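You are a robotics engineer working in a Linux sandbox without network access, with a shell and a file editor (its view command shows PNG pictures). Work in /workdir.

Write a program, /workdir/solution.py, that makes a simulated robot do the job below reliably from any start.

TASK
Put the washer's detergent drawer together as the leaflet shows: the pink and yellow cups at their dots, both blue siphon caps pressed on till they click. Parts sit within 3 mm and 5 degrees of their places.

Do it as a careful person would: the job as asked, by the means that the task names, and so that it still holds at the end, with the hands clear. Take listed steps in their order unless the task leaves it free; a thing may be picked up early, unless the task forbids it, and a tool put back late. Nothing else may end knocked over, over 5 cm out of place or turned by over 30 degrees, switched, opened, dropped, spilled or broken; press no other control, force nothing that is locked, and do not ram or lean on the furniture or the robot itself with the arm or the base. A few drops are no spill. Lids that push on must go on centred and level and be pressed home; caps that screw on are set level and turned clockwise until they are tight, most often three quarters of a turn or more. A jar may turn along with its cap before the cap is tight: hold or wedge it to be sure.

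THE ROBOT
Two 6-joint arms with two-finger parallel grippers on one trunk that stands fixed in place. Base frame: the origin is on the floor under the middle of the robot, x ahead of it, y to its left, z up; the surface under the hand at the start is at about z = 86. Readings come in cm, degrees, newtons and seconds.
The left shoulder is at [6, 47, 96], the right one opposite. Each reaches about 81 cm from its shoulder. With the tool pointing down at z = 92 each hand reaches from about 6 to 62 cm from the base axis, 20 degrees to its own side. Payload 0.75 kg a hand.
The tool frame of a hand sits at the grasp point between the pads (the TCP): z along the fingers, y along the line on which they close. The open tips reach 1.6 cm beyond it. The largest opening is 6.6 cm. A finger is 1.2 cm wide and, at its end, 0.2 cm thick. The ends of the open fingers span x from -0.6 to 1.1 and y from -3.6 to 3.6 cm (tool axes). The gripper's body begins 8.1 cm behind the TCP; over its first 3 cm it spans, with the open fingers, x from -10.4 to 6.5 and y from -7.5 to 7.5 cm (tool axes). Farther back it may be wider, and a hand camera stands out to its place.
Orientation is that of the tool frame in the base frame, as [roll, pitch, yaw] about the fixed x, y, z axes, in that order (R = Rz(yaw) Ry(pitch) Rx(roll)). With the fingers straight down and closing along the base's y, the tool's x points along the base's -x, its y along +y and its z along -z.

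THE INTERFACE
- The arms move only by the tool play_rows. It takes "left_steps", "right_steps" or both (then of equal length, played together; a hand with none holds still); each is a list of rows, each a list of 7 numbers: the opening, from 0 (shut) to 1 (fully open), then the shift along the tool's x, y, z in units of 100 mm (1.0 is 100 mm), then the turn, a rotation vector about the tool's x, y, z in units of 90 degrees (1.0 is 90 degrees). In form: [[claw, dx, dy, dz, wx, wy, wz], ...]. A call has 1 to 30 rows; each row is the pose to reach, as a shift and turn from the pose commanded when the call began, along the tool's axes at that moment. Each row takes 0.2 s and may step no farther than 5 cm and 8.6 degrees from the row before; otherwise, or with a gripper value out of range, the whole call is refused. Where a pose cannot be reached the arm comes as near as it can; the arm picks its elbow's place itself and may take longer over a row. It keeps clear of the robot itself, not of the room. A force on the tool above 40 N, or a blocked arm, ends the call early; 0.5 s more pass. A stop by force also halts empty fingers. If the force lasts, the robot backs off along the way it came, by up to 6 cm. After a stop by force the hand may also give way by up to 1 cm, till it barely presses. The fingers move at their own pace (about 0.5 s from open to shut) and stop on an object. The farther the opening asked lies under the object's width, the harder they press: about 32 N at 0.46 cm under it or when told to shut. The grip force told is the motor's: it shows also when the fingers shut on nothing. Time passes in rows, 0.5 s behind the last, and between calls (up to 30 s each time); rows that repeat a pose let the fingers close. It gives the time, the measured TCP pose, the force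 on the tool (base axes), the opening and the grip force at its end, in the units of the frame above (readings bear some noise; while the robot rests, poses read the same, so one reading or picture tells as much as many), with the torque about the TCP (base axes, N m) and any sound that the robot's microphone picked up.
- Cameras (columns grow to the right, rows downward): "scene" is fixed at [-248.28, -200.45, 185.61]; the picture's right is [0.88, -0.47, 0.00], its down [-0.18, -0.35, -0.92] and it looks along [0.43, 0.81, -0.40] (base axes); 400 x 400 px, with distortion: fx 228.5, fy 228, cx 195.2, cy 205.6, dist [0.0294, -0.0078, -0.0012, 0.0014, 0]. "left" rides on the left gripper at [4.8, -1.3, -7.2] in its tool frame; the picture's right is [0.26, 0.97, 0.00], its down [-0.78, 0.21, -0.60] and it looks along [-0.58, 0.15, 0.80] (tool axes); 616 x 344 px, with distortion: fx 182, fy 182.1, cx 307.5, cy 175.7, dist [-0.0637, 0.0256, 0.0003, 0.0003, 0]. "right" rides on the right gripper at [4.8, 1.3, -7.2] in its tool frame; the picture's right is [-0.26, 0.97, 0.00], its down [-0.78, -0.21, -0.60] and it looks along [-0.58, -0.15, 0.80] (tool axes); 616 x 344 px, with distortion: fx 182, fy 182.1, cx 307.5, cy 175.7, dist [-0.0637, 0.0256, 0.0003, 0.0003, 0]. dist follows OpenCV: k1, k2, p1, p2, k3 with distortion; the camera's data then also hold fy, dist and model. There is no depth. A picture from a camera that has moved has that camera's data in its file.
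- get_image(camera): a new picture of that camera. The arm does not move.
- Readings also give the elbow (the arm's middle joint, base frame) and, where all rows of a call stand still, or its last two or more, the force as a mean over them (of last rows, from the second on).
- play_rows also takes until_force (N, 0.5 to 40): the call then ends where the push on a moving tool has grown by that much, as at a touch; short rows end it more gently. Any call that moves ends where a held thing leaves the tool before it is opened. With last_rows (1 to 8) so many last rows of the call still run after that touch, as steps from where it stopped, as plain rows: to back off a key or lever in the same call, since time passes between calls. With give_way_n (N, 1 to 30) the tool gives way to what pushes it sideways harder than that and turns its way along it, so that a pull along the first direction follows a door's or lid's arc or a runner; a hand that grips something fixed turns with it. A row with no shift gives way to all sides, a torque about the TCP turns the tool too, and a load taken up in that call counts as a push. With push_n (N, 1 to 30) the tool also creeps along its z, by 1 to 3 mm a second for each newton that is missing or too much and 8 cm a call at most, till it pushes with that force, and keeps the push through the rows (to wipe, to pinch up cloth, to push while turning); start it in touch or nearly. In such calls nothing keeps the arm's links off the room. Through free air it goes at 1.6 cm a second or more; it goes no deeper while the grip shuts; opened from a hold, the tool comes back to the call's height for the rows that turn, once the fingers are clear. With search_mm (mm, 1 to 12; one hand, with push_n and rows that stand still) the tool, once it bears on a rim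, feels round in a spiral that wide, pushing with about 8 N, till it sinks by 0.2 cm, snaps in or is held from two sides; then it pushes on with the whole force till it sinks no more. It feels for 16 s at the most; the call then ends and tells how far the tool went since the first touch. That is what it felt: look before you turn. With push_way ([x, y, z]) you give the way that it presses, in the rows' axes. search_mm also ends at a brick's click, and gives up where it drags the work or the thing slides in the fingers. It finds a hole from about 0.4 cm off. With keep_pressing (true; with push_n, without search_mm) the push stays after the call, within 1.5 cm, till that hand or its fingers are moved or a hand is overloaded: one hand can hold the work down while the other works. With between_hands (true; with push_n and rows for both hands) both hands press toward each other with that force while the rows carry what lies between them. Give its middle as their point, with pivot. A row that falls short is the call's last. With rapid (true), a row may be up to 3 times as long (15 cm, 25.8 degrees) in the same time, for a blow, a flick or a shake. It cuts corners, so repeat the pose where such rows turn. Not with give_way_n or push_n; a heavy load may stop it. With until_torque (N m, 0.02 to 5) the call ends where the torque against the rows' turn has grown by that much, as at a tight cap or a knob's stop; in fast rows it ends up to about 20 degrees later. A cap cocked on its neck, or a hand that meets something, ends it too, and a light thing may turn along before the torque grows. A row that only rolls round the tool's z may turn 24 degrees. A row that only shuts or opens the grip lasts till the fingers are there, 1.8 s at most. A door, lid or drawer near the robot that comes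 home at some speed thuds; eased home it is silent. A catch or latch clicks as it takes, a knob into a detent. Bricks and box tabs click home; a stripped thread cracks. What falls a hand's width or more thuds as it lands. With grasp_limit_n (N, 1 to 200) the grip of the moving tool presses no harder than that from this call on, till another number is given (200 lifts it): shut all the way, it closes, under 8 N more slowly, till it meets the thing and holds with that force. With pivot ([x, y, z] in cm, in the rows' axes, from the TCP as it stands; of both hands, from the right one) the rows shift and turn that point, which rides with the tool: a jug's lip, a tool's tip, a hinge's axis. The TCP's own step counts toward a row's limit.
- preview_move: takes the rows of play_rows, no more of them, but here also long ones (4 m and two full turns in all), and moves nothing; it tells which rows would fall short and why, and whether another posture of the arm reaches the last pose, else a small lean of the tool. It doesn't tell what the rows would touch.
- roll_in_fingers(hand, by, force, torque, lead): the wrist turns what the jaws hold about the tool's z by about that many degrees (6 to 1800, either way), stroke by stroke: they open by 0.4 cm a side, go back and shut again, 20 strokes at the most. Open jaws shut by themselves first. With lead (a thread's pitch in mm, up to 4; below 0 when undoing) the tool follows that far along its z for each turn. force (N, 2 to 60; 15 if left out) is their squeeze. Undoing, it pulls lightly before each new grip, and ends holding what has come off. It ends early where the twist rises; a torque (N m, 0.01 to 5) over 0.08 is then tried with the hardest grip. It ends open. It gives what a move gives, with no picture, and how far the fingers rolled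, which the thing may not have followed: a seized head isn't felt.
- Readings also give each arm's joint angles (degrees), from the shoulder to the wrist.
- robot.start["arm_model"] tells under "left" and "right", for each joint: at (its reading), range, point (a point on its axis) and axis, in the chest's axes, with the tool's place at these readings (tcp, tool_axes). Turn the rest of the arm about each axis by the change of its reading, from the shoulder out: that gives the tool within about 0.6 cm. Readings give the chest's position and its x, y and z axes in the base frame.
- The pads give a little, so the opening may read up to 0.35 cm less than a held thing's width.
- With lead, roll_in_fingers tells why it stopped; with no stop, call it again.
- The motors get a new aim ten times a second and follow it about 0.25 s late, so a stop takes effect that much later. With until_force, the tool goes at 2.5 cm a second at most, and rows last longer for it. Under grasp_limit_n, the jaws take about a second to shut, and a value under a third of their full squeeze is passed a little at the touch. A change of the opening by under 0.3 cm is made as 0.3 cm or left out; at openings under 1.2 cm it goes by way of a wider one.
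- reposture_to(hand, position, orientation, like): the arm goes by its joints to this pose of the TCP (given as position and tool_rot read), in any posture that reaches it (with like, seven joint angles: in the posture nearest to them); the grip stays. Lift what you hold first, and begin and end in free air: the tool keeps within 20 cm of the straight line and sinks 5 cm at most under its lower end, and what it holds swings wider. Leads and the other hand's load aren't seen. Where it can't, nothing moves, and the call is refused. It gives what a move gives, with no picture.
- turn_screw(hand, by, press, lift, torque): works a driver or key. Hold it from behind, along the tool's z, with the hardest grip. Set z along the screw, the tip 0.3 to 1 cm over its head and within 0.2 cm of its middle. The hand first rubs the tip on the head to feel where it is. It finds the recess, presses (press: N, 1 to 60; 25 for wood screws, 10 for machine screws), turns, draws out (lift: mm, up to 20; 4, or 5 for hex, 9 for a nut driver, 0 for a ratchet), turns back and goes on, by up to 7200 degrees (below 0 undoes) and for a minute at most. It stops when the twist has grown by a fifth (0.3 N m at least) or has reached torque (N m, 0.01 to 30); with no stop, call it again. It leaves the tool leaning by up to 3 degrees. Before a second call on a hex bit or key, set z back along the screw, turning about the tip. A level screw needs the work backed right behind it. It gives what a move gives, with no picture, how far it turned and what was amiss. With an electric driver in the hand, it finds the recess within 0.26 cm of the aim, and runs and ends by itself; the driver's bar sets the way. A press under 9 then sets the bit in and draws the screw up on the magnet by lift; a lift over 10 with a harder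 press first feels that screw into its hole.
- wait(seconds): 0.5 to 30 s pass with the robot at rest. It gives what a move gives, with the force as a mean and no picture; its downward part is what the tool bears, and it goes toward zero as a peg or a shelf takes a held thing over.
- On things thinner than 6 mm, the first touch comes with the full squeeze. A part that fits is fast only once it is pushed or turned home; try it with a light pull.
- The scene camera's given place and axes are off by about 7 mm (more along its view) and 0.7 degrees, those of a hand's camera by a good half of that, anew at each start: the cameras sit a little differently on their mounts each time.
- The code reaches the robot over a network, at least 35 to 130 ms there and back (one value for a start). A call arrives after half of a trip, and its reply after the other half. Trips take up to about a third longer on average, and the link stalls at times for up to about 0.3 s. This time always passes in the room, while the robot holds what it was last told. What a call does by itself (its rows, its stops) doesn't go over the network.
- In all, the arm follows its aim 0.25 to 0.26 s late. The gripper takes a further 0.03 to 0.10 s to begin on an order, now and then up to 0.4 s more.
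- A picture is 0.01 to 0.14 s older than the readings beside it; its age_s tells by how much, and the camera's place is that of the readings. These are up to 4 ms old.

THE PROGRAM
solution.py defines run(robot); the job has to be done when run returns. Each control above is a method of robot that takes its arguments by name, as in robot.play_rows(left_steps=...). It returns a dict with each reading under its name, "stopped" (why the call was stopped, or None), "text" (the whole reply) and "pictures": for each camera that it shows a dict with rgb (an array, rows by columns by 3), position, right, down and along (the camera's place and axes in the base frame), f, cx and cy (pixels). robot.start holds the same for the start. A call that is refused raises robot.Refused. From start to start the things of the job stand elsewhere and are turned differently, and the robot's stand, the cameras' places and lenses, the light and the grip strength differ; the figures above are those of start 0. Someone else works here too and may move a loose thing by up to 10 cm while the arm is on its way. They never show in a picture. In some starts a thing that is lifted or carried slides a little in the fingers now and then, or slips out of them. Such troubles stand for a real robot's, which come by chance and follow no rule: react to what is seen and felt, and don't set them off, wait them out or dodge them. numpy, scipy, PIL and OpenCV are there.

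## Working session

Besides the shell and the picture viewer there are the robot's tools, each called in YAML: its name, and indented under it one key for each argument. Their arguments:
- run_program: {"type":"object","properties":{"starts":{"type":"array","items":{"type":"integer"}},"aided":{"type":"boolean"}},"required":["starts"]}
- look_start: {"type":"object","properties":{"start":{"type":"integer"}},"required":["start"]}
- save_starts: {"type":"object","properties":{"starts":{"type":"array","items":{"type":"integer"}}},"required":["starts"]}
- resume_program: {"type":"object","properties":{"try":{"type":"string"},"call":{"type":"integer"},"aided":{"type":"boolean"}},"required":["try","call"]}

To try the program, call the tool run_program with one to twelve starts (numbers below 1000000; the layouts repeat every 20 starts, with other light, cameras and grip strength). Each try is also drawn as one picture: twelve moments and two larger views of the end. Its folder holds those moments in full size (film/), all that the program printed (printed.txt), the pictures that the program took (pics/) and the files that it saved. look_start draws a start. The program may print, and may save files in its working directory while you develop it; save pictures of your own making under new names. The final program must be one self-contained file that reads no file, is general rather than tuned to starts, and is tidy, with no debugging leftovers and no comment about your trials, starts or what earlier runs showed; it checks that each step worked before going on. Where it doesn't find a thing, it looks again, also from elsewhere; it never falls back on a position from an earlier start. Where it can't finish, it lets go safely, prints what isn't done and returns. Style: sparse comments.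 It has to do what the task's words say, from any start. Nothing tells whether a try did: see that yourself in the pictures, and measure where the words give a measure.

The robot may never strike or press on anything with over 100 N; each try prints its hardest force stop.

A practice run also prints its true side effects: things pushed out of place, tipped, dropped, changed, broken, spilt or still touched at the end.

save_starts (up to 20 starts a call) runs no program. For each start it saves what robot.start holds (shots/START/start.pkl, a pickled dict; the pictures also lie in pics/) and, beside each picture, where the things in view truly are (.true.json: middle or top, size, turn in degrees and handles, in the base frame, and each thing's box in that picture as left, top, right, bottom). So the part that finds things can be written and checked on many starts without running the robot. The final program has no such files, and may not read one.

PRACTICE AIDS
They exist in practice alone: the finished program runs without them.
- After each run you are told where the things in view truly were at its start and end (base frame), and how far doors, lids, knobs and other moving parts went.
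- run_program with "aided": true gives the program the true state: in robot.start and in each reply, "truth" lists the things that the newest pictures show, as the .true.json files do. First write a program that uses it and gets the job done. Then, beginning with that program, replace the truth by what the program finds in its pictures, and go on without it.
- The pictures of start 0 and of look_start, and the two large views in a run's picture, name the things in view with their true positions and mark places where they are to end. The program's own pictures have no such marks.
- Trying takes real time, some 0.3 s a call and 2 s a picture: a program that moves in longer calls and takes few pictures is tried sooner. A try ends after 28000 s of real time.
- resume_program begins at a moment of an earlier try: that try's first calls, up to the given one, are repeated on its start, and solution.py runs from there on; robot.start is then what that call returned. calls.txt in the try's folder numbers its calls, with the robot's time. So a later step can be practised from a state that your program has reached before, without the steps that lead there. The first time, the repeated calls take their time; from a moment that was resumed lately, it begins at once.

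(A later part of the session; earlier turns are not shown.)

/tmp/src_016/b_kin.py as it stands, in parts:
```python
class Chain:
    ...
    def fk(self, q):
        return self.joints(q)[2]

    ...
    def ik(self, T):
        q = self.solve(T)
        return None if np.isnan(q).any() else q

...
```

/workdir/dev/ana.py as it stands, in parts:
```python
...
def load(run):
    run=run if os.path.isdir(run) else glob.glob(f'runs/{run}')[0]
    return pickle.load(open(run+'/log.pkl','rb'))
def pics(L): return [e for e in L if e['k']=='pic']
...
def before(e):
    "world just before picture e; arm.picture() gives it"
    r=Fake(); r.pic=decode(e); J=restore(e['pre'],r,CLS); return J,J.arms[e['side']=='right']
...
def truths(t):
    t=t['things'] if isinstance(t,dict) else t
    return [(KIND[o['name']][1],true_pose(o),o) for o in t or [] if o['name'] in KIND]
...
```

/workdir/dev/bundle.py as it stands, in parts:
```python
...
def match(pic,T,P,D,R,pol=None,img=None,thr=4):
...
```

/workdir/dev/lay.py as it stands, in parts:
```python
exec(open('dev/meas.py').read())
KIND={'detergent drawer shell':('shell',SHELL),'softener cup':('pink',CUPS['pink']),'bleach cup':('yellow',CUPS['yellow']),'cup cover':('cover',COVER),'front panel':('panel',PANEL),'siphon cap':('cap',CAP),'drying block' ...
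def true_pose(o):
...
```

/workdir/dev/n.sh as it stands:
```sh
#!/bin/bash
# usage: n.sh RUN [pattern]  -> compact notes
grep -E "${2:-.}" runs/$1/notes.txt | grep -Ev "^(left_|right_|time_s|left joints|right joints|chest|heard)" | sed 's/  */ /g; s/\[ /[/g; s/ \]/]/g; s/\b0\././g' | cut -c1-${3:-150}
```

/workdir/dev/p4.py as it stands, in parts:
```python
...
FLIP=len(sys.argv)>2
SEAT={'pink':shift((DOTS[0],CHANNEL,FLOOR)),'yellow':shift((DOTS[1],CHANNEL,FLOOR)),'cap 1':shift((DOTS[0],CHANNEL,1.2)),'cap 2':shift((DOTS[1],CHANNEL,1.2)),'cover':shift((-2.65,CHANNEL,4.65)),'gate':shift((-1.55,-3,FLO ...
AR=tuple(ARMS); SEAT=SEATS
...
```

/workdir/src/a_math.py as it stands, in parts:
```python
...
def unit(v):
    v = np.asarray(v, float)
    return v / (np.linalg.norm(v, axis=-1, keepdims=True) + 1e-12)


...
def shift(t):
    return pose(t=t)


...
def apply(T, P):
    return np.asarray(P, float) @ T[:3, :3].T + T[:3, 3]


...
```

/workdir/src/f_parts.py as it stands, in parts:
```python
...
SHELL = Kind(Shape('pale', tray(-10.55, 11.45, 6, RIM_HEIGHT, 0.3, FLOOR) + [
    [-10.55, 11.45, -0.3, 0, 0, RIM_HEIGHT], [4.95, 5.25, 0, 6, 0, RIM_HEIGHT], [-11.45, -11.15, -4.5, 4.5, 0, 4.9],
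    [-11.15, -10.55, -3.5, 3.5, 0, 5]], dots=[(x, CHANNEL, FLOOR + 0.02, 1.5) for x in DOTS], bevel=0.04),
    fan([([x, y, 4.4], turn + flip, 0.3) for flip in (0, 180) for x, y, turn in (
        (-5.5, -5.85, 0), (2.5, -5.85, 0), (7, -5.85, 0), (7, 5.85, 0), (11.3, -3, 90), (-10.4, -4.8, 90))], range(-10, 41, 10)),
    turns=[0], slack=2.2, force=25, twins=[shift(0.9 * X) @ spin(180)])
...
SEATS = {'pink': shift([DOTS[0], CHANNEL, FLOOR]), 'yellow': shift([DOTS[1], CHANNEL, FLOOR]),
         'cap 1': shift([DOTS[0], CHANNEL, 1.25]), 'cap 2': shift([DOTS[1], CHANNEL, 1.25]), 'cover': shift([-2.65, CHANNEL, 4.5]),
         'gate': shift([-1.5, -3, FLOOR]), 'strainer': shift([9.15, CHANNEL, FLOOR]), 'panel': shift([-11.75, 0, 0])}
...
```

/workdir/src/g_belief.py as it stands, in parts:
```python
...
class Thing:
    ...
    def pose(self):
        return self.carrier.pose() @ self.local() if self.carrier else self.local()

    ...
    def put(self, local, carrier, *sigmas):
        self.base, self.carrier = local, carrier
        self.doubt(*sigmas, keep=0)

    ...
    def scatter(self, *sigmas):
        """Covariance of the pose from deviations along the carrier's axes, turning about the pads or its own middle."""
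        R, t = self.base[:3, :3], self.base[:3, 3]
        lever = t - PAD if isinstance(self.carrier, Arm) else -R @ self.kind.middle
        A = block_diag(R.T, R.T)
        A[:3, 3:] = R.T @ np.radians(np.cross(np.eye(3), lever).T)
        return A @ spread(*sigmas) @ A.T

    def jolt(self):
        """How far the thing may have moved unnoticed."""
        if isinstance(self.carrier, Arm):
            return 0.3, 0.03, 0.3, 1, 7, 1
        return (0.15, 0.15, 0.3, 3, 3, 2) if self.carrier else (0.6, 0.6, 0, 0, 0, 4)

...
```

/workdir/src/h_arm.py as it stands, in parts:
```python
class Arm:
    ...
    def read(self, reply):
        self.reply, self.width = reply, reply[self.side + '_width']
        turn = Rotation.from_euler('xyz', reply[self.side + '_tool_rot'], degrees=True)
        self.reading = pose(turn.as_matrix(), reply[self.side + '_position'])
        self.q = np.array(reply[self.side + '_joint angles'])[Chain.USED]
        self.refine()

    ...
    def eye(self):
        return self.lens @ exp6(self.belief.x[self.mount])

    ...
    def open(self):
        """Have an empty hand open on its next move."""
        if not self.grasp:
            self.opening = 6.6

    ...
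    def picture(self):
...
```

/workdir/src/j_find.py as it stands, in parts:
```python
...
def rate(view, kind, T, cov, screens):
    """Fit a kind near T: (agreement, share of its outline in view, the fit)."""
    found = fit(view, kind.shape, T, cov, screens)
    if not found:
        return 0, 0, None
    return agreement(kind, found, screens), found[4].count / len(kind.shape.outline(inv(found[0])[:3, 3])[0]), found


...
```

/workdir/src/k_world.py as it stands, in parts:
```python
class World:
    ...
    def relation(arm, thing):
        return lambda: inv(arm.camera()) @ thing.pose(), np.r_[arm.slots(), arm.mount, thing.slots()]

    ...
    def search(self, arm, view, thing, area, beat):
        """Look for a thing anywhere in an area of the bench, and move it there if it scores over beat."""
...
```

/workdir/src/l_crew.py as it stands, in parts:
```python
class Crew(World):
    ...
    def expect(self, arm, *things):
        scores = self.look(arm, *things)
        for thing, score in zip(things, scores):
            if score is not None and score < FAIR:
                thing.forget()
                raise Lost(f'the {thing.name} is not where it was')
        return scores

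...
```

View /workdir/dev/v.png

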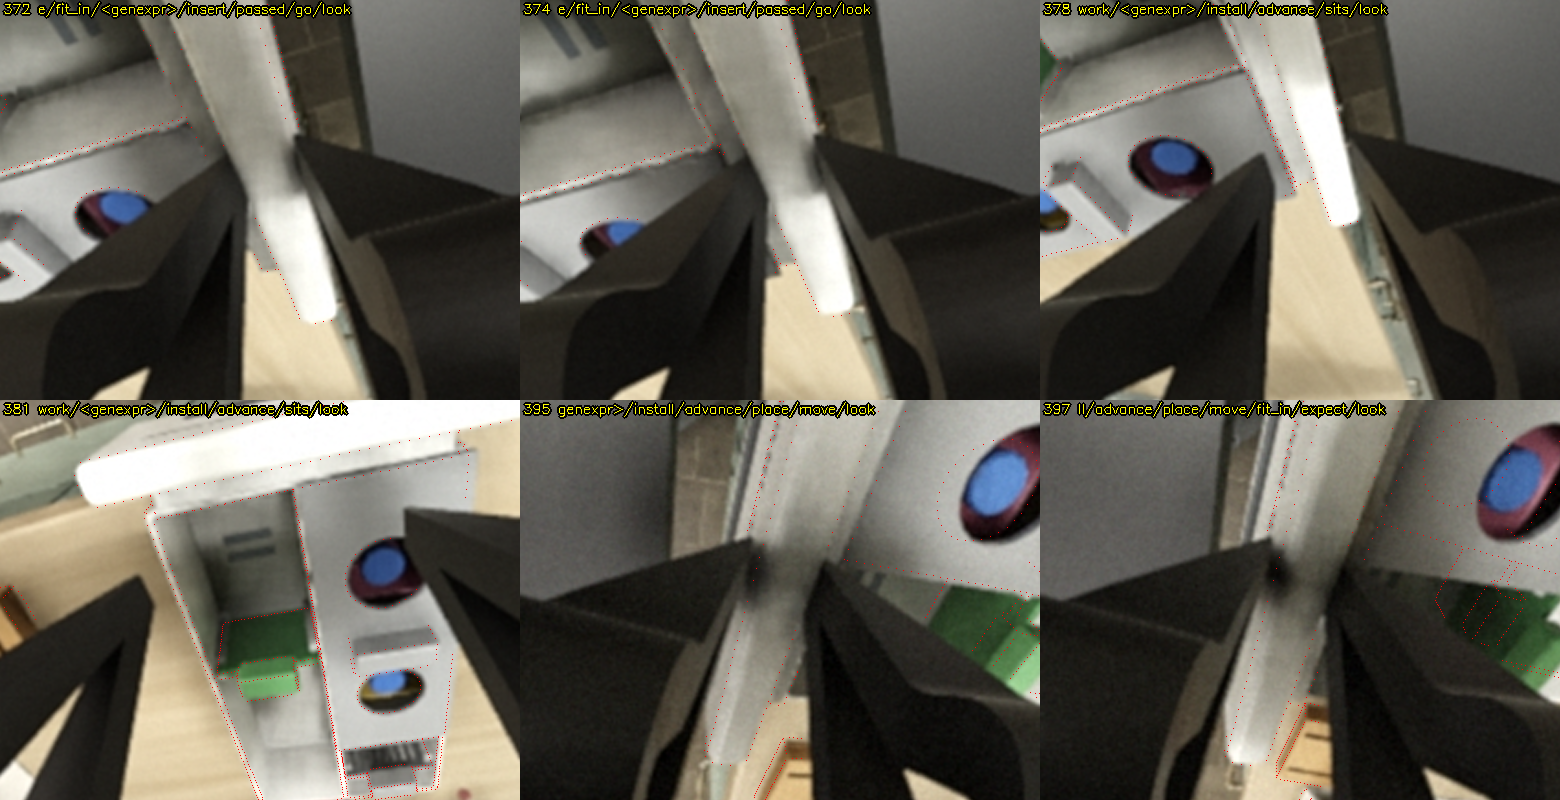

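```bash
cd /workdir && export OMP_NUM_THREADS=1 && cat > dev/tr.py <<'E'
# usage: tr.py RUN "name|name" n n n
import re
exec(open('dev/ana.py').read())
L=load(sys.argv[1]); ns=list(map(int,sys.argv[3:]))
for e in L:
    if e['k']=='pic' and e['n'] in ns and e.get('truth'):
        print(e['n'],[{k:v for k,v in t.items() if k not in ('box','handles')} for t in e['truth'] if re.search(sys.argv[2],t['name'])])
E
python dev/tr.py 017_start33 "shell|panel" 347 372 374 377 381 392 395 397 401 | sed "s/'//g; s/detergent drawer //g" | cut -c1-330; dev/n.sh 017_start33 "FIELD"; cat dev/ana.py | head -50
```

```text
347 [{name: shell, centre: [33.8, -0.4, 88.6], size: [22.9, 12.0, 5.2], yaw: -3.0, tilt: 0, foot_top_z: [86.0, 91.2]}, {name: front panel, centre: [36.5, -17.1, 89.5], size: [2.3, 14.0, 7.0], yaw: 6.0, tilt: 0, foot_top_z: [86.0, 93.0]}]
372 [{name: shell, centre: [33.8, -0.4, 88.6], size: [22.9, 12.0, 5.2], yaw: -3.0, tilt: 0, foot_top_z: [86.0, 91.2]}, {name: front panel, centre: [22.1, 0.2, 91.0], size: [2.3, 14.0, 7.0], yaw: -3.0, tilt: 2, foot_top_z: [87.3, 94.8]}]
374 [{name: shell, centre: [33.8, -0.4, 88.6], size: [22.9, 12.0, 5.2], yaw: -3.0, tilt: 0, foot_top_z: [86.0, 91.2]}, {name: front panel, centre: [22.1, 0.2, 89.5], size: [2.3, 14.0, 7.0], yaw: -3.0, tilt: 0, foot_top_z: [86.0, 93.0]}]
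377 [{name: shell, centre: [33.8, -0.4, 88.6], size: [22.9, 12.0, 5.2], yaw: -3.0, tilt: 0, foot_top_z: [86.0, 91.2]}, {name: front panel, centre: [22.0, 0.2, 89.5], size: [2.3, 14.0, 7.0], yaw: -3.0, tilt: 0, foot_top_z: [86.0, 93.0]}]
381 [{name: shell, centre: [33.8, -0.4, 88.6], size: [22.9, 12.0, 5.2], yaw: -3.0, tilt: 0, foot_top_z: [86.0, 91.2]}, {name: front panel, centre: [22.0, 0.2, 89.5], size: [2.3, 14.0, 7.0], yaw: -3.0, tilt: 0, foot_top_z: [86.0, 93.0]}]
392 [{name: shell, centre: [33.8, -0.4, 88.6], size: [22.9, 12.0, 5.2], yaw: -3.0, tilt: 0, foot_top_z: [86.0, 91.2]}, {name: front panel, centre: [22.0, 0.2, 89.5], size: [2.3, 14.0, 7.0], yaw: -3.0, tilt: 0, foot_top_z: [86.0, 93.0]}]
395 [{name: shell, centre: [33.3, -0.3, 89.4], size: [22.9, 12.0, 5.2], yaw: -4.0, tilt: 4, foot_top_z: [86.0, 92.8]}, {name: front panel, centre: [21.6, 0.5, 91.5], size: [2.3, 14.0, 7.0], yaw: -4.0, tilt: 2, foot_top_z: [87.9, 95.2]}]
397 [{name: shell, centre: [33.1, -0.1, 91.9], size: [22.9, 12.0, 5.2], yaw: -3.0, tilt: 12, foot_top_z: [86.9, 96.9]}, {name: front panel, centre: [21.9, 0.3, 95.7], size: [2.3, 14.0, 7.0], yaw: -3.0, tilt: 10, foot_top_z: [91.9, 99.5]}]
401 [{name: shell, centre: [30.7, 47.9, 109.8], size: [22.9, 12.0, 5.2], yaw: 65.0, tilt: 13, foot_top_z: [104.6, 115.0]}, {name: front panel, centre: [26.0, 37.7, 113.9], size: [2.3, 14.0, 7.0], yaw: 65.0, tilt: 11, foot_top_z: [110.1, 117.7]}]
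[19] FIELD [22.26 49.63 -25.31 32.95] 24.51
exec(open('dev/lay.py').read())
exec(compile(open('dev/harness.py').read(),'harness','exec'))
CLS=globals().get('Job',Crew)
class Fake:
    class Refused(Exception): pass
    def get_image(s,camera): return {'pictures':{camera:s.pic}}
def load(run):
    run=run if os.path.isdir(run) else glob.glob(f'runs/{run}')[0]
    return pickle.load(open(run+'/log.pkl','rb'))
def pics(L): return [e for e in L if e['k']=='pic']
def decode(e):
    p=dict(e['pic']); p['rgb']=cv2.imdecode(np.frombuffer(p['rgb'],np.uint8),1); return p
def before(e):
    "world just before picture e; arm.picture() gives it"
    r=Fake(); r.pic=decode(e); J=restore(e['pre'],r,CLS); return J,J.arms[e['side']=='right']
def after(L,e):
    "world as the program had it after picture e, put back to the arm's pose of e"
    k=[i for i,x in enumerate(L) if x is e][0]
    nxt=next(x.get('post') or x.get('pre') or x.get('state') for x in L[k:] if (x is not e and x['k'] in('pic','mark')) or x.get('post'))
    r=Fake(); r.pic=decode(e); J=restore(nxt,r,CLS); return J,J.arms[e['side']=='right']
def truths(t):
    t=t['things'] if isinstance(t,dict) else t
    return [(KIND[o['name']][1],true_pose(o),o) for o in t or [] if o['name'] in KIND]
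def errs(J,tr):
    out=''
    for n,t in J.things.items():
        n=n[:3]+n[-1]*(t.kind is CAP)
        if t.base is None: out+=f' {n} -'; continue
        c=[T for k,T,*_ in tr if k is t.kind]
        if t.kind is CAP: e=min([np.linalg.norm(t.middle()-apply(T,CAP.middle)) for T in c] or [-1])
        else: e=min([apart(t.kind,t.pose(),T) for T in c] or [-1])
        out+=f' {n} {t.score:.2f}/{e:.1f}'
    return out
def draw(J,arm,v,sc=1.3,r=0,only=None):
    im=big(v,sc)
    for t in J.known():
        if only is None or t.name in only: dots(im,Sighting(v,t.kind.shape,inv(arm.camera())@t.pose(),J.screens(arm,t,near=True)).uv,sc,(0,0,255),r)
    return im
def alltruth(L):
    d={}
    for e in pics(L):
        for k,T,o in truths(e['truth']): d[(o['name'],tuple(o['centre']))]=(k,T,o)
    return list(d.values())
```

```bash
cd /workdir && cat src/j_find.py | sed -n 1,200p | grep -n "def rate" -A22; sed -n '/^class Sighting/,$p' src/d_view.py
```

```text
85:def rate(view, kind, T, cov, screens):
86-    """Fit a kind near T: (agreement, share of its outline in view, the fit)."""
87-    found = fit(view, kind.shape, T, cov, screens)
88-    if not found:
89-        return 0, 0, None
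90-    return agreement(kind, found, screens), found[4].count / len(kind.shape.outline(inv(found[0])[:3, 3])[0]), found
91-
92-
93-def detect(view, camera, doubt, kind, poses, screens):
94-    """Of poses on the bench, and the look-alikes of the best, the one that fits best: (score, pose)."""
95-    step = np.clip(kind.radius / 7, 0.5, 1.5)
96-
97-    def tried(T):
98-        R = block_diag(T[:3, :3], T[:3, :3])
99-        cov = R.T @ spread(step, step, 0.2 + 0.15 * doubt, doubt, doubt, np.degrees(step / kind.radius)) @ R
100-        score, shown, found = rate(view, kind, inv(camera) @ T, cov, screens)
101-        return (score * min(1, 0.45 + shown), camera @ found[0]) if found else (0, T)
102-
103-    best = max(map(tried, poses), key=lambda item: item[0], default=(0, None))
104-    if best[0] > 0.2:
105-        best = max([best, *[tried(best[1] @ twin) for twin in kind.twins]], key=lambda item: item[0])
106-    return best
class Sighting:
    """The edges of a shape in a view, round an assumed pose."""

    def __init__(self, view, shape, T, screens=()):
        P, along, out, sort, index = shape.outline(inv(T)[:3, 3])
        C = apply(T, P)
        uv = view.project(C)
        tangent = view.project(apply(T, P + 0.02 * along)) - uv
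        keep = view.open_at(uv[None])[0] & (C[:, 2] > 2) & (np.linalg.norm(tangent, axis=1) > 0.03)
        for S, boxes in screens:
            keep[keep] &= ~hidden(apply(inv(S), C[keep]), inv(S)[:3, 3], boxes)
        P, C, out, self.uv, self.sort, self.index = P[keep], C[keep], out[keep], uv[keep], sort[keep], index[keep]
        normal = unit(tangent[keep][:, ::-1] * [1, -1])
        self.normal = normal * np.where(((view.project(apply(T, P + 0.02 * out)) - self.uv) * normal).sum(1) < 0, -1, 1)[:, None]
        slope = np.stack([((view.project(C + 0.01 * T[:3, k]) - self.uv) * self.normal).sum(1) / 0.01 for k in range(3)], 1)
        self.J = np.hstack([slope, np.radians(np.cross(P, slope))])
        self.weight = np.minimum(np.linalg.norm(tangent[keep], axis=1) / 0.02 / 8, 1) * np.where(self.sort == CREASE, 0.4, 1)
        self.view, self.colour, self.count = view, shape.colour, len(P)

    def scan(self, reach):
        self.reach = reach
        self.strength, self.offset = self.view.edges_across(self.uv, self.normal, self.sort, self.colour, reach)

    def search(self, mean, cov):
        """The change of pose that lays most of the outline on edges, by sampling from coarse to fine."""
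        share, prior = self.weight / self.weight.sum(), np.linalg.inv(cov)
        bend, rows = self.J.T @ (share[:, None] * self.J), np.arange(self.count)
        trust = min(80, 0.8 * self.weight.sum())
        trials = np.vstack([mean, np.zeros(6), RNG.multivariate_normal(mean, 1.5 * cov, 800)])
        for blur in [b for b in (5, 3.5, 2.4) if b < self.reach / 3] + [1.7, 1.2, 0.9, 0.7]:
            bell = np.exp(-0.5 * (np.arange(-int(5 * blur), int(5 * blur) + 1) / (2 * blur)) ** 2)
            padded = np.pad(self.strength, ((0, 0), (len(bell) // 2,) * 2))
            field = np.max([v * padded[:, k:k + self.strength.shape[1]] for k, v in enumerate(bell)], 0)
            field[:, [0, -1]] = 0
            at = np.clip(2 * (trials @ self.J.T + self.reach) + 0.5, 0, field.shape[1] - 1).astype(int)
            score = trust * field[rows, at] @ share - 0.5 * (((trials - mean) @ prior) * (trials - mean)).sum(1)
            best = trials[np.argsort(-score)[:50]]
            spread = np.linalg.inv(prior + 12 * bend / blur ** 2)
            trials = np.vstack([best, np.repeat(best, 10, 0) + RNG.multivariate_normal(np.zeros(6), (spread + spread.T) / 2, 500)])
        return best[0]

    def settle(self, mean, cov):
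        """Robust least squares on the nearest edges: the change, the picture's information on it, the share of edges met."""
        J = np.c_[self.J, self.sort == OUTLINE]  # last unknown: by how many pixels blur swells the silhouette
        prior, mean, d = block_diag(np.linalg.inv(cov), SWELL ** -2), np.r_[mean, 0], np.zeros(7)
        for width in (1.2, 1.0, 0.8, 0.7, 0.7):
            miss = self.offset - (J @ d)[:, None]
            pull = self.strength * np.exp(-0.5 * (miss / width) ** 2)
            nearest = np.arange(self.count), pull.argmax(1)
            w = self.weight * pull[nearest]
            H = J.T @ (w[:, None] * J)
            g = J.T @ (w * self.offset[nearest])
            d = np.linalg.solve(H + prior, g + prior @ mean)
        self.met = pull[nearest]
        self.swell = d[6]
        share = H[:6, 6] / (H[6, 6] + prior[6, 6])
        return d[:6], H[:6, :6] - np.outer(share, H[6, :6]), g[:6] - share * g[6], w.sum() / self.weight.sum()


def fit(view, shape, T0, cov, screens=()):
    """Fit a shape near T0. Gives the pose, the picture's information and pull there, and how well the edges agree."""
    T, cov = T0, (cov + cov.T) / 2 + 1e-8 * np.eye(6)
    seen = Sighting(view, shape, T, screens)
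    if seen.count < 12:
        return None
    reach = int(np.clip(2.8 * np.sqrt(np.percentile(((seen.J @ cov) * seen.J).sum(1), 85)), 5, 45))
    for stage in ([reach, 8] if reach > 12 else [reach]) + [0, 0]:
        mean = log6(inv(T) @ T0)
        seen.scan(stage or 3)
        if stage:
            d = seen.search(mean, cov)
        else:
            d, H, g, quality = seen.settle(mean, cov)
            found = T, H, g, quality, seen
        T = T @ exp6(d)
        seen = Sighting(view, shape, T, screens)
        if seen.count < 12:
            return None
    return found
```

```bash
cd /workdir && export OMP_NUM_THREADS=1 && cat > dev/t1.py <<'E'
exec(open('dev/ana.py').read())
TN={'pink':'pink','yellow':'yellow','cap':'cap','cover':'cover','gate':'gate','strainer':'strainer','panel':'panel'}
rows=[]
for run in sorted(glob.glob('runs/01[67]_*')):
    L=load(run)
    for e in pics(L):
        if not e['tag'].endswith('sits/look') or 'scores' not in e: continue
        (name,_),=e['scores'].items()
        J,arm=before(e); v=arm.picture(); part=J.things[name]; seat=J.seats.get(name,SEATS[name])
        tr=truths(e['truth']); S=[T for k,T,o in tr if k is SHELL]; c=[(T,o) for k,T,o in tr if k is part.kind]
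        if not S or not c: continue
        want=apply(S[0]@seat,part.kind.middle); T,o=min(c,key=lambda x:np.linalg.norm(apply(x[0],part.kind.middle)-want))
        terr=np.linalg.norm(apply(T,part.kind.middle)-want)
        screens=J.screens(arm,part,near=True)
        def locked(D):
            part.put(D@seat,J.shell,0.07,0.04,0.04,0.4,0.4,0.6)
            T,cov=J.belief.expect(*J.relation(arm,part))
            return rate(v,part.kind,T,cov,screens)[0]
        part.put(seat,J.shell,0.12,0.12,0.3,2,2,1.5)
        T,cov=J.belief.expect(*J.relation(arm,part))
        free=max(rate(v,part.kind,T,cov+k*part.scatter(*part.jolt()),screens)[0] for k in (0,1))
        s=[locked(D) for D in (np.eye(4),shift(-.4*Z),shift(-.8*Z),shift(.5*X),shift(.5*Y))]
        print(run[5:],e['n'],name,f'err {terr:.2f} tilt {o["tilt"]} free {free:.2f} ratio',np.round(np.array(s)/max(free,.01),2))
E
python dev/t1.py > dev/t1.txt 2>&1; wc -l dev/t1.txt; python - <<'E'
import re,numpy as np,collections
D=collections.defaultdict(list)
for l in open('/workdir/dev/t1.txt'):
    m=re.match(r'(\S+) (\d+) (.*) err (\S+) tilt (\S+) free (\S+) ratio \[(.*)\]',l)
    if not m: print(l[:100]); continue
    r=list(map(float,m[7].split()))
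    if float(m[4])>.45 or float(m[5])>3: print(l.strip())
    else: D[m[3][:3]].append([float(m[6])]+r)
for k,v in D.items():
    v=np.array(v); print(k,len(v),'min',v.min(0),'med',np.median(v,0).round(2),'max',v.max(0))
E
```

```text
118 dev/t1.txt
016_start9 376 panel err 25.17 tilt 0 free 0.68 ratio [0.87 0.85 0.82 0.87 0.85]
017_start33 594 panel err 24.93 tilt 0 free 0.70 ratio [0.85 0.45 0.46 0.52 0.54]
017_start33 597 panel err 24.93 tilt 0 free 0.50 ratio [0.82 0.65 0.68 0.62 0.99]
pin 12 min [0.45 0.82 0.62 0.56 0.38 0.49] med [0.55 0.98 0.9  0.76 0.5  0.84] max [0.62 1.15 1.18 0.97 0.67 1.27]
yel 12 min [0.4  0.87 0.48 0.55 0.34 0.46] med [0.55 0.97 0.84 0.7  0.49 0.83] max [0.62 1.15 1.05 0.97 0.65 1.1 ]
cap 48 min [0.64 0.63 0.55 0.25 0.06 0.07] med [0.76 0.88 0.77 0.56 0.25 0.29] max [0.87 1.02 0.99 0.94 0.93 0.83]
cov 10 min [0.51 0.9  0.7  0.3  0.32 0.17] med [0.56 0.98 0.95 0.48 0.44 0.23] max [0.62 1.04 0.99 0.87 0.87 0.44]
gat 16 min [0.43 0.72 0.37 0.33 0.04 0.42] med [0.6  0.9  0.9  0.45 0.25 0.55] max [0.74 0.99 1.   0.9  0.92 0.65]
str 8 min [0.46 0.74 0.4  0.46 0.41 0.53] med [0.52 0.88 0.64 0.59 0.68 0.64] max [0.62 0.97 0.9  0.86 0.83 0.82]
pan 9 min [0.53 0.8  0.64 0.52 0.21 0.54] med [0.63 0.85 0.85 0.76 0.43 0.72] max [0.73 0.95 0.95 0.95 0.84 0.91]
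```

```bash
cd /workdir && export OMP_NUM_THREADS=1 && cat > dev/t2.py <<'E'
exec(open('dev/ana.py').read())
for run in sorted(glob.glob('runs/'+sys.argv[1])):
    L=load(run); prev=None; out=[]
    for i,e in enumerate(L):
        if e['k']=='move':
            kw=e['kw']; r=e['reply']
            if 'push_n' in kw:
                s='left' if 'left_steps' in kw else 'right'
                d=np.array(r[s+'_position'])-prev[s+'_position']; p=np.array(r[s+'_position']); sh=np.array([6,47 if s=='left' else -47,0]); rad=unit((p-sh)*[1,1,0])
                R=Rotation.from_euler('xyz',r[s+'_tool_rot'],degrees=True).as_matrix()
                F=np.array(r[s+'_wrist_force'])
                out.append(f"  {e['n']} {s[0]} r{np.hypot(*(p-sh)[:2]):.0f} lean{np.degrees(np.arcsin(R[:,2]@rad)):.0f} N{kw['push_n']} d(rad,tan,z) {d@rad:.2f} {d@np.cross(Z,rad):.2f} {d[2]:.2f} F {F@rad:.0f} {F@np.cross(Z,rad):.0f} {F[2]:.0f} t{r['time_s']-prev['time_s']:.1f} {r.get('heard') or ''} {r['stopped'] or ''}")
            elif 'snap' in str(r.get('heard')): out.append(f"  {e['n']} snap in {e['tag'][-30:]}")
            prev=r
    print(run[5:]); print('\n'.join(out))
E
python dev/t2.py '01[67]_*' | cut -c1-120
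```

```text
016_start10
  131 l r49 lean1 N17 d(rad,tan,z) 0.20 0.02 -0.29 F -3 -1 18 t2.6 snap 
  191 l r54 lean6 N17 d(rad,tan,z) 0.20 -0.02 -0.45 F -4 0 17 t2.6 snap 
016_start11
  174 l r51 lean1 N17 d(rad,tan,z) 0.17 -0.02 -0.58 F -4 -1 18 t2.5 snap 
016_start12
  144 l r54 lean8 N17 d(rad,tan,z) 0.33 0.01 -0.16 F -3 0 17 t2.5  
  145 l r54 lean10 N30 d(rad,tan,z) 0.37 0.02 -0.04 F -8 -1 31 t2.6 snap 
  225 l r58 lean19 N17 d(rad,tan,z) 0.50 -0.02 -0.40 F -5 0 17 t2.6  
  226 l r59 lean21 N30 d(rad,tan,z) 0.66 0.00 -0.07 F -7 0 30 t2.6 snap 
016_start2
  142 l r57 lean12 N17 d(rad,tan,z) 0.33 0.03 -0.25 F -4 0 15 t2.6 snap 
  200 l r60 lean22 N17 d(rad,tan,z) 0.50 0.00 -0.35 F -4 0 17 t2.6 snap 
016_start4
  163 l r54 lean7 N17 d(rad,tan,z) 0.36 0.00 -0.26 F -4 -1 18 t2.6  
  164 l r54 lean9 N30 d(rad,tan,z) 0.39 0.06 -0.12 F -7 0 32 t2.7 snap 
  198 l r52 lean3 N17 d(rad,tan,z) 0.25 0.04 -0.51 F -3 0 18 t2.6 snap 
016_start7
  162 l r58 lean16 N17 d(rad,tan,z) 0.53 -0.05 -0.19 F -3 0 17 t2.7 snap 
  215 l r52 lean1 N17 d(rad,tan,z) 0.22 0.03 -0.66 F -4 0 17 t2.7 snap 
016_start8
  145 l r53 lean2 N17 d(rad,tan,z) 0.29 0.03 -0.45 F -3 -1 17 t2.6 snap 
  207 l r57 lean13 N17 d(rad,tan,z) 0.47 -0.02 -0.61 F -3 1 16 t2.6 snap 
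016_start9
  127 l r52 lean3 N17 d(rad,tan,z) 0.23 -0.02 -0.33 F -4 0 18 t2.5 snap 
  208 l r56 lean13 N17 d(rad,tan,z) 0.33 -0.01 -0.43 F -4 0 17 t2.6  
  209 l r57 lean16 N30 d(rad,tan,z) 0.57 -0.00 -0.10 F -6 1 31 t2.6 snap 
017_start22
  166 l r58 lean17 N17 d(rad,tan,z) 0.38 -0.02 -0.22 F -4 -0 17 t2.6  
  167 l r59 lean20 N30 d(rad,tan,z) 0.67 0.02 -0.08 F -6 1 32 t2.6 snap 
  223 l r62 lean23 N17 d(rad,tan,z) 0.62 -0.00 -0.07 F -2 0 15 t2.6  
  224 l r63 lean27 N30 d(rad,tan,z) 0.80 -0.01 -0.04 F -7 0 29 t2.6  
  225 l r63 lean28 N30 d(rad,tan,z) 0.13 -0.01 -0.01 F -6 0 32 t2.6  
  237 l r63 lean28 N17 d(rad,tan,z) 0.56 -0.01 -0.39 F -4 1 16 t2.5  
  238 l r64 lean31 N30 d(rad,tan,z) 0.81 -0.02 -0.02 F -7 1 28 t2.6  
  239 l r64 lean32 N30 d(rad,tan,z) 0.09 0.01 -0.02 F -5 0 31 t2.6  
  251 l r65 lean28 N17 d(rad,tan,z) 0.60 0.01 -0.18 F -3 0 16 t2.6  
  252 l r65 lean31 N30 d(rad,tan,z) 0.74 0.01 -0.02 F -6 -1 29 t2.6  
  253 l r65 lean32 N30 d(rad,tan,z) 0.18 0.01 -0.02 F -6 -1 31 t2.6  
017_start29
  125 l r52 lean3 N17 d(rad,tan,z) 0.32 -0.06 -0.21 F -2 -1 17 t2.6  
  126 l r52 lean5 N30 d(rad,tan,z) 0.32 0.05 -0.08 F -8 -0 31 t2.6 snap 
  200 l r57 lean13 N17 d(rad,tan,z) 0.28 -0.01 -0.31 F -4 -1 18 t2.6  
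  201 l r57 lean16 N30 d(rad,tan,z) 0.61 -0.01 -0.05 F -7 0 32 t2.6 snap 
017_start31
  122 l r50 lean1 N17 d(rad,tan,z) 0.12 0.03 -0.48 F -3 1 17 t2.6 snap 
  203 l r54 lean7 N17 d(rad,tan,z) 0.29 -0.05 -0.50 F -4 0 17 t2.6 snap 
017_start33
  159 l r52 lean3 N17 d(rad,tan,z) 0.36 -0.02 -0.08 F -4 -0 16 t2.6  
  160 l r53 lean5 N30 d(rad,tan,z) 0.49 0.03 -0.13 F -7 0 31 t2.6 snap 
  245 l r58 lean18 N17 d(rad,tan,z) 0.48 0.01 -0.27 F -3 1 16 t2.6  
  246 l r59 lean20 N30 d(rad,tan,z) 0.68 -0.02 -0.08 F -6 -0 32 t2.6 snap 
```

```bash
cd /workdir && export OMP_NUM_THREADS=1 && cat src/b_kin.py && python - <<'E'
exec(open('dev/ana.py').read())
L=load('017_start22')
for e in pics(L):
    if 155<=e['n']<=262 and e.get('truth') and (e['n']<175 or e['n']>210):
        print(e['n'],e['tag'][-22:],[(t['centre'],t['tilt']) for t in e['truth'] if 'cap' in t['name']],[(t['centre'],t['yaw']) for t in e['truth'] if 'shell' in t['name']])
E
```

```text
class Chain:
    """Closed-form kinematics of one arm; six joint angles in degrees."""
    USED = [0, 1, 3, 4, 5, 6]

    def __init__(self, model, chest):
        points, at = np.array(model['point']), model['at']
        self.shoulder = points[1] + np.round(chest)
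        self.sign = np.sign(model['axis'][0][2])
        self.limits = np.array(model['range'])[self.USED]
        upper = points[3] - points[1]
        self.upper = np.linalg.norm(upper)
        self.fore = np.linalg.norm(points[5] - points[3])
        self.hand = np.linalg.norm(model['tcp'] - points[5])
        out = rot(Z, self.sign * at[0])[:, 0]
        self.crook = np.degrees(np.arctan2(upper @ out, upper[2])) - at[1]

    def joints(self, q):
        """Elbow, wrist and tool pose."""
        base = rot(Z, self.sign * q[0])
        elbow = self.shoulder + self.upper * base @ rot(Y, q[1] + self.crook)[:, 2]
        R = base @ rot(Y, q[1] + q[2])
        wrist = elbow + self.fore * R[:, 2]
        R = R @ rot(Z, self.sign * q[3]) @ rot(Y, q[4]) @ rot(Z, self.sign * q[5])
        return elbow, wrist, pose(R, wrist + self.hand * R[:, 2])

    def fk(self, q):
        return self.joints(q)[2]

    def solve(self, T):
        """Joint angles for an array of poses; NaN where they are out of reach."""
        x, y, z = np.moveaxis(T[..., :3, 3] - self.hand * T[..., :3, 2] - self.shoulder, -1, 0)
        c = (x * x + y * y + z * z - self.upper ** 2 - self.fore ** 2) / (2 * self.upper * self.fore)
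        bend = np.arccos(np.where(np.abs(c) > 1, np.nan, c))
        yaw, lean = np.arctan2(y, x), np.arctan2(np.hypot(x, y), z) - np.arctan2(self.fore * np.sin(bend), self.upper + self.fore * c)
        cy, sy, cp, sp = [f(v)[..., None] for v in (yaw, lean + bend) for f in (np.cos, np.sin)]
        ahead, aside = cy * T[..., 0, :3] + sy * T[..., 1, :3], cy * T[..., 1, :3] - sy * T[..., 0, :3]
        down, along = cp * ahead - sp * T[..., 2, :3], sp * ahead + cp * T[..., 2, :3]
        q = [yaw, lean, bend, np.arctan2(aside[..., 2], down[..., 2]), np.arccos(np.clip(along[..., 2], -1, 1)),
             np.arctan2(along[..., 1], -along[..., 0])]
        return np.degrees(np.stack(q, -1)) * [self.sign, 1, 1, self.sign, 1, self.sign] + [0, -self.crook, self.crook, 0, 0, 0]

    def ik(self, T):
        q = self.solve(T)
        return None if np.isnan(q).any() else q

    def strain(self, q):
        """How awkward postures are; infinite where the arm cannot work in them."""
        bend, twist, pitch, roll = q[..., 2] - self.crook, np.abs(q[..., 3]), q[..., 4], np.abs(q[..., 5])
        fits = ((q > self.limits[:, 0] + 4) & (q < self.limits[:, 1] - 4)).all(-1) & (bend > 20) & (bend < 150) & (pitch > 12) & (twist < 100)
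        excess = np.maximum([(55 - bend) / 20, twist / 70, (roll - 110) / 40, (35 - pitch) / 15], 0)
        return np.where(fits, np.square(excess).sum(0), np.inf)
156 /insert/passed/go/look [([56.0, 19.0, 89.1], 5), ([40.7, 1.0, 86.9], 90)] [([52.7, 13.0, 88.6], -93.0)]
159 vance/sits/expect/look [([55.9, 19.0, 89.1], 0), ([40.7, 1.0, 86.9], 90)] [([52.7, 13.0, 88.6], -93.0)]
160 tall/advance/sits/look [([55.9, 19.0, 89.1], 0), ([40.7, 1.0, 86.9], 90)] [([52.7, 13.0, 88.6], -93.0)]
162 ance/press/expect/look [([55.9, 19.0, 89.1], 0)] [([52.7, 13.0, 88.6], -93.0)]
163 all/advance/press/look [([55.9, 19.0, 89.1], 0)] [([52.7, 13.0, 88.6], -93.0)]
171 all/advance/press/look [([56.7, 18.5, 89.0], 0)] [([53.4, 12.6, 88.6], -94.0)]
172 vance/sits/expect/look [([56.7, 18.5, 89.0], 0)] [([53.4, 12.6, 88.6], -94.0)]
173 tall/advance/sits/look [([56.7, 18.5, 89.0], 0)] [([53.4, 12.6, 88.6], -94.0)]
211 /insert/passed/go/look [([56.7, 18.5, 89.0], 0), ([56.0, 11.7, 90.2], 4)] [([53.4, 12.6, 88.6], -94.0)]
213 /insert/passed/go/look [([56.6, 18.6, 89.0], 0), ([55.9, 11.7, 89.6], 3)] [([53.3, 12.7, 88.6], -94.0)]
216 vance/sits/expect/look [([56.6, 18.5, 89.0], 0), ([56.0, 11.6, 89.1], 0)] [([53.2, 12.6, 88.6], -94.0)]
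217 tall/advance/sits/look [([56.6, 18.5, 89.0], 0), ([56.0, 11.6, 89.1], 0)] [([53.2, 12.6, 88.6], -94.0)]
219 ance/press/expect/look [([56.6, 18.5, 89.0], 0), ([56.0, 11.6, 89.1], 0)] [([53.2, 12.6, 88.6], -94.0)]
220 all/advance/press/look [([56.6, 18.5, 89.0], 0), ([56.0, 11.6, 89.1], 0)] [([53.2, 12.6, 88.6], -94.0)]
229 all/advance/press/look [([57.5, 17.8, 89.0], 0), ([57.1, 10.8, 89.1], 0)] [([54.3, 11.8, 88.6], -94.0)]
230 vance/sits/expect/look [([57.5, 17.8, 89.0], 0), ([57.1, 10.8, 89.1], 0)] [([54.3, 11.8, 88.6], -94.0)]
231 tall/advance/sits/look [([57.5, 17.8, 89.0], 0), ([57.1, 10.8, 89.1], 0)] [([54.3, 11.8, 88.6], -94.0)]
233 ance/press/expect/look [([57.5, 17.8, 89.0], 0), ([57.1, 10.8, 89.1], 0)] [([54.3, 11.8, 88.6], -94.0)]
234 all/advance/press/look [([57.5, 17.8, 89.0], 0), ([57.1, 10.8, 89.1], 0)] [([54.3, 11.8, 88.6], -94.0)]
243 all/advance/press/look [([58.5, 17.0, 89.0], 0), ([58.2, 9.9, 89.1], 0)] [([55.4, 11.0, 88.6], -93.0)]
244 vance/sits/expect/look [([58.5, 17.0, 89.0], 0), ([58.2, 9.9, 89.1], 0)] [([55.4, 11.0, 88.6], -93.0)]
245 tall/advance/sits/look [([58.5, 17.0, 89.0], 0), ([58.2, 9.9, 89.1], 0)] [([55.4, 11.0, 88.6], -93.0)]
247 ance/press/expect/look [([58.5, 17.0, 89.0], 0), ([58.2, 9.9, 89.1], 0)] [([55.4, 11.0, 88.6], -93.0)]
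248 all/advance/press/look [([58.5, 17.0, 89.0], 0), ([58.2, 9.9, 89.1], 0)] [([55.4, 11.0, 88.6], -93.0)]
257 all/advance/press/look [([59.7, 16.1, 89.0], 0), ([59.3, 9.1, 89.1], 0)] [([56.5, 10.2, 88.6], -93.0)]
258 vance/sits/expect/look [([59.7, 16.1, 89.0], 0), ([59.3, 9.1, 89.1], 0)] [([56.5, 10.2, 88.6], -93.0)]
259 tall/advance/sits/look [([59.7, 16.1, 89.0], 0), ([59.3, 9.1, 89.1], 0)] [([56.5, 10.2, 88.6], -93.0)]
```

```bash
cd /workdir && export OMP_NUM_THREADS=1 && cat > dev/t3.py <<'E'
exec(open('dev/ana.py').read())
from scipy.optimize import least_squares
S=[]
for run in sorted(glob.glob('runs/01[67]_*')):
    L=load(run); prev=None
    J,_=before(pics(L)[3])
    for e in L:
        if e['k']=='move':
            kw=e['kw']; r=e['reply']
            if 'push_n' in kw:
                s='left' if 'left_steps' in kw else 'right'; ch=J.arms[s=='right'].chain
                def T(r): return pose(Rotation.from_euler('xyz',r[s+'_tool_rot'],degrees=True).as_matrix(),r[s+'_position'])
                S.append((ch,ch.ik(T(prev)),ch.ik(T(r)),np.array(prev[s+'_wrist_force']),np.array(r[s+'_wrist_force']),kw['push_n']))
            prev=r
def jac(ch,q): return np.array([(ch.fk(q+0.01*np.eye(6)[k])[:3,3]-ch.fk(q)[:3,3])/0.01 for k in range(6)])*57.3/100  # Nm per N
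def res(c,show=False):
    out=[]
    for ch,q0,q1,F0,F1,n in S:
        C=np.array([c[0],c[0],c[1],c[2],c[2],0]); 
        a=ch.fk(q0-C*(jac(ch,q0)@F0)); b=ch.fk(q1-C*(jac(ch,q1)@F1))
        d=b[:3,3]-a[:3,3]; w=np.degrees(Rotation.from_matrix(b[:3,:3]@a[:3,:3].T).as_rotvec())
        out+=[d[0],d[1],*(w*.3)]
        if show: print(n,F0.round(),F1.round(),d.round(2),w.round(1),(q1-q0).round(1))
    return np.array(out)
f=least_squares(res,[.1,.1,.5]); print(f.x,np.std(f.fun),np.std(res([0,0,0]))); S=S[::3]; res(f.x,True)
E
python dev/t3.py
```

```text
[0.179 0.163 0.357] 0.10976338679023867 0.3285660751003817
17 [ 2. -1.  1.] [-2.  1. 18.] [-0.04  0.17 -1.89] [0.3 0.1 0.1] [ 0.  -0.6  1.6 -0.1 -2.6  0. ]
17 [-1. -0.  0.] [-3.  2. 17.] [-0.13  0.02 -2.1 ] [0.2 0.3 0. ] [ 0.  -0.7  1.7  0.  -3.  -0. ]
30 [-3.  3. 17.] [-6.  5. 30.] [ 0.09 -0.06 -1.96] [-0.2 -0.4  0.1] [ 0.  -0.4  1.4  0.  -3.8 -0.1]
17 [ 1. -0.  1.] [-4. -0. 18.] [ 0.    0.13 -2.21] [0.1 0.5 0.3] [-0.  -0.4  1.3  0.2 -2.6 -0.1]
17 [-0. -0.  1.] [-2.  3. 17.] [-0.09 -0.12 -2.31] [ 0.2 -0.1 -0.4] [ 0.1 -0.5  1.7 -0.3 -3.6  0. ]
17 [ 3. -2.  0.] [-2.  2. 16.] [ 0.1  -0.14 -2.48] [-0.8 -0.9  0. ] [ 0.  -1.2  3.7 -0.  -5.6 -0. ]
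30 [-2.  3. 17.] [-4.  5. 31.] [-0.01 -0.07 -1.89] [-0.2 -0.1 -0.1] [-0.  -0.4  1.4  0.1 -3.3 -0.2]
17 [ 5. -3.  1.] [-2.  2. 15.] [ 0.27 -0.16 -2.04] [-1.  -1.4 -0. ] [-0.  -1.4  3.6 -0.1 -5.8  0.1]
17 [-0.  0.  1.] [-3.  3. 16.] [-0.06 -0.09 -2.86] [-0.   0.2 -0. ] [-0.  -0.4  2.3 -0.1 -4.5  0.2]
17 [-0.  1.  1.] [-2.  2. 16.] [ 0.01 -0.01 -2.79] [ 0.   0.2 -0.2] [-0.1 -0.7  2.6  0.  -4.6 -0.1]
17 [ 1. -0.  1.] [-2.  1. 17.] [ 0.    0.09 -1.91] [ 0.2  0.  -0. ] [ 0.1 -0.6  1.6 -0.  -2.8 -0.1]
30 [-3.  2. 18.] [-5.  5. 32.] [-0.   -0.17 -1.88] [-0.5 -0.3 -0.2] [-0.  -0.6  1.6  0.1 -3.7 -0.2]
17 [ 4. -3.  1.] [-3.  2. 16.] [ 0.15 -0.18 -1.61] [-1.1 -1.2 -0.1] [-0.  -1.5  2.8  0.1 -4.3 -0. ]
30 [-1.  3. 16.] [-4.  4. 32.] [ 0.13  0.08 -2.2 ] [-0.1 -0.2  0.2] [ 0.  -0.4  1.5 -0.1 -3.9  0.1]
```

```bash
cd /workdir && sed -n '60,$p' dev/harness.py; cat dev/x3.py dev/build.sh; ls dev/*.py dev/*.sh | tr '\n' ' '; cat dev/res*.py dev/res*.sh 2>/dev/null | head -40
```

```text
def develop(robot, cls, body, blob=None):
    global JOB, REC
    REC = Recorder(robot); t0 = _time.time()
    try:
        if blob: JOB = restore(zlib.decompress(base64.b64decode(blob[0])), REC, cls); REC.n = blob[1]
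        else: JOB = cls(REC)
        body(JOB)
    except Exception:
        note(traceback.format_exc()); print(traceback.format_exc()[-150:])
    LOG.append(dict(k='mark', n=REC.n, name='end', state=snap()))
    note('real', _time.time() - t0, 'cpu', _time.process_time(), 'sim', float(REC.t))
    pickle.dump(LOG, open('log.pkl', 'wb')); open('notes.txt', 'w').write('\n'.join(NOTES) + '\n')
def run(robot):
    develop(robot, Job, Job.work)
#!/bin/bash
# usage: dev/build.sh [extra files]; concatenates src + extras into solution.py
cd /workdir; cat src/*.py "$@" > solution.py; python3 -m py_compile solution.py
dev/ana.py dev/base.py dev/build.sh dev/bundle.py dev/d1.py dev/d2.py dev/d3.py dev/d4.py dev/d5.py dev/d6.py dev/e1.py dev/e2.py dev/e3.py dev/e4.py dev/edit.py dev/fing.py dev/fing2.py dev/g1.py dev/g2.py dev/geo.py dev/harness.py dev/last.py dev/lay.py dev/lib.py dev/m1.py dev/m2.py dev/m3.py dev/m4.py dev/m5.py dev/m6.py dev/meas.py dev/mont.py dev/moved.py dev/mv.py dev/n.sh dev/o1.py dev/p1.py dev/p2.py dev/p3.py dev/p4.py dev/p5.py dev/q1.py dev/q2.py dev/q3.py dev/q4.py dev/q5.py dev/q6.py dev/q7.py dev/q8.py dev/q9.py dev/rel.py dev/replay.py dev/s1.py dev/sol_014.py dev/t1.py dev/t10.py dev/t11.py dev/t12.py dev/t2.py dev/t3.py dev/t4.py dev/t5.py dev/t6.py dev/t7.py dev/t8.py dev/t9.py dev/tr.py dev/x1.py dev/x2.py dev/x3.py dev/zoom.py 
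```

```bash
cd /workdir && dev/n.sh 017_start31 "^\[(27[5-9]|28[0-9]|29[0-9]|30[0-3])\] (PLAN|TROUBLE|GO|SITS|width|grip|look|REPLY|TURNED|MARK)" 150 | head -30;  dev/n.sh 017_start22 "^\[(36[0-9]|37[0-9]|38[0-5])\] (PLAN|TROUBLE|GO|SITS|width|grip|look|REPLY|TURNED|MARK)" 150 | head -30
```

```text
[276] look ['move', 'take'] strainer .32 [.08 -.01 .01 -.02 .02 .02]
[276] grip miss [-.1 -.07 -.04 .2 .29 .15]
[277] width 2.73 2.80 16.30
[279] look ['place', 'move'] strainer .29 [-. . -. -. . -.]
[281] look ['fit_in', 'expect'] shell .62 [.26 -.11 -.09 -.1 -.01 -.42]
[282] look ['move', 'fit_in'] shell .75 [-.01 -.02 . -.09 .05 .06] strainer .46 [-.02 -.02 .11 -.22 .55 .1]
[282] MARK above strainer
[284] look ['insert', 'go'] shell .78 [-.08 -.02 .03 -.07 .01 .06] strainer .48 [. . .01 .05 .18 -.09]
[284] GO strainer [5.7 -1. 1.] miss [.09 .05 .13] [.17 -.25 -.22] F .10
[286] look ['passed', 'go'] shell .73 [-.09 .01 -.01 .01 .09 .04] strainer .51 [. . .01 .06 .11 .04]
[286] GO strainer [4.87 -1. 1.] miss [.04 -.09 .09] [-.2 -.27 -.33] F 1.50
[288] look ['passed', 'go'] shell .73 [-.03 .07 -.01 .06 -.04 .04] strainer .50 [.02 . . . -.23 .05]
[288] GO strainer [3.97 .9 .] miss [-.01 -.1 .06] [-.47 .26 .16] F .50
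[290] look ['passed', 'go'] shell .74 [-.09 .02 . -.05 .06 -.08] strainer .50 [. -.01 -.03 -.2 -.26 .13]
[290] GO strainer [2 0 0] miss [.05 .01 .13] [.18 .14 .34] F 1.60
[292] TURNED strainer
[292] look ['passed', 'go'] shell .72 [-.09 . -.02 -.03 .03 .08] strainer .55 [-3.98 -.01 .91 -.35 47.48 -.29]
[292] GO strainer [0 0 0] miss [4.05 -.02 1.07] [.44 -47.5 -.07] F 1.20
[292] TROUBLE a pose is out of reach
[293] MARK next strainer
[293] PLAN strainer strainer 5.54 left 25 2.80 None
[295] look ['fit_in', 'expect'] shell .61 [-.25 .09 .09 .26 .45 .07]
[296] look ['move', 'fit_in'] shell .61 [-.01 -.03 -.01 -.08 -.09 .04] strainer .41 [-.05 -.02 -.16 -.21 .68 .1]
[296] MARK above strainer
[296] TROUBLE a pose is out of reach
[296] MARK next strainer
[296] PLAN strainer strainer 10.54 left 25 2.80 None
[298] look ['fit_in', 'expect'] shell .61 [-.11 -.04 . -.14 -.04 .02]
[299] look ['move', 'fit_in'] shell .61 [-. -. . -.03 -.06 .02] strainer .42 [-.06 -.01 -.12 -.1 .59 .1]
[299] MARK above strainer
[361] look ['insert', 'go'] shell None [.03 -.02 .03 .02 -.03 .05] strainer .45 [.02 . .01 .07 .07 -.12]
[361] GO strainer [5.7 -1. 1.] miss [-.15 -.12 -.26] [-.32 .17 -.13] F -1.60
[363] look ['insert', 'go'] shell None [.03 -.01 .04 -. -.05 .02] strainer .46 [.01 . .01 .06 .07 -.12]
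[363] GO strainer [5.7 -1. 1.] miss [-.15 -.02 -.23] [-.05 .11 -.26] F -.70
[365] look ['insert', 'go'] shell None [.04 .02 .05 .04 .01 .03] strainer .43 [.01 . .01 .04 .1 -.12]
[365] GO strainer [5.7 -1. 1.] miss [-.12 -.08 -.09] [-.23 -.13 -.37] F -1.20
[367] look ['insert', 'go'] shell None [.01 .02 .07 .03 .03 .02] strainer .44 [.01 . . .02 .05 -.09]
[367] GO strainer [5.7 -1. 1.] miss [-.05 -.02 -.02] [.01 .09 .15] F .80
[369] look ['passed', 'go'] shell None [.03 -. .04 -. -.03 .01] strainer .42 [.01 . . .03 -.02 -.04]
[369] GO strainer [4.87 -1. 1.] miss [-.09 -.01 -.05] [.02 .06 -.18] F 1.30
[371] look ['passed', 'go'] shell None [.04 -.04 .04 .08 .02 .09] strainer .43 [-.01 -.01 -.01 -.07 .08 .14]
[371] GO strainer [3.97 .9 .] miss [.08 .06 .08] [-.13 -.11 .46] F -1.10
[373] look ['passed', 'go'] shell .46 [.03 -.09 .2 -.05 -.08 .11] strainer .38 [.04 .02 -.03 .17 -.05 .19]
[373] GO strainer [2 0 0] miss [-.01 .07 -.18] [-.22 .02 .26] F 1.20
[375] TURNED strainer
[375] look ['passed', 'go'] shell .47 [.07 .01 .06 .03 -.06 .14] strainer .46 [-4.34 -.02 1.78 -.08 51.45 -.38]
[375] GO strainer [0 0 0] miss [4.38 .09 1.95] [.26 -51.82 -.38] F 5.00
[375] TROUBLE a pose is out of reach
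[376] MARK next strainer
[376] PLAN strainer strainer 8.66 left 45 2.80 None
[378] look ['fit_in', 'expect'] shell .44 [-.02 -.11 -.15 . .11 .07]
[379] TURNED strainer
[379] look ['move', 'fit_in'] shell .37 [.06 -.04 -.05 -.18 -.06 .02] strainer .48 [4.08 . 2.23 -.92 -49.68 .82]
[379] MARK above strainer
[382] look ['insert', 'go'] shell None [.02 .16 .15 .17 .01 .02] strainer .43 [-.01 .01 -.02 .04 -.2 -.03]
[382] GO strainer [5.7 -1. 1.] miss [.02 -.15 .03] [-.38 .25 -.04] F 1.10
[384] look ['insert', 'go'] shell None [.05 -.01 .1 .04 -.01 .02] strainer .43 [-. . -. . -.08 -.01]
[384] GO strainer [5.7 -1. 1.] miss [-.04 -.01 -.03] [.04 -.1 .17] F .80
```

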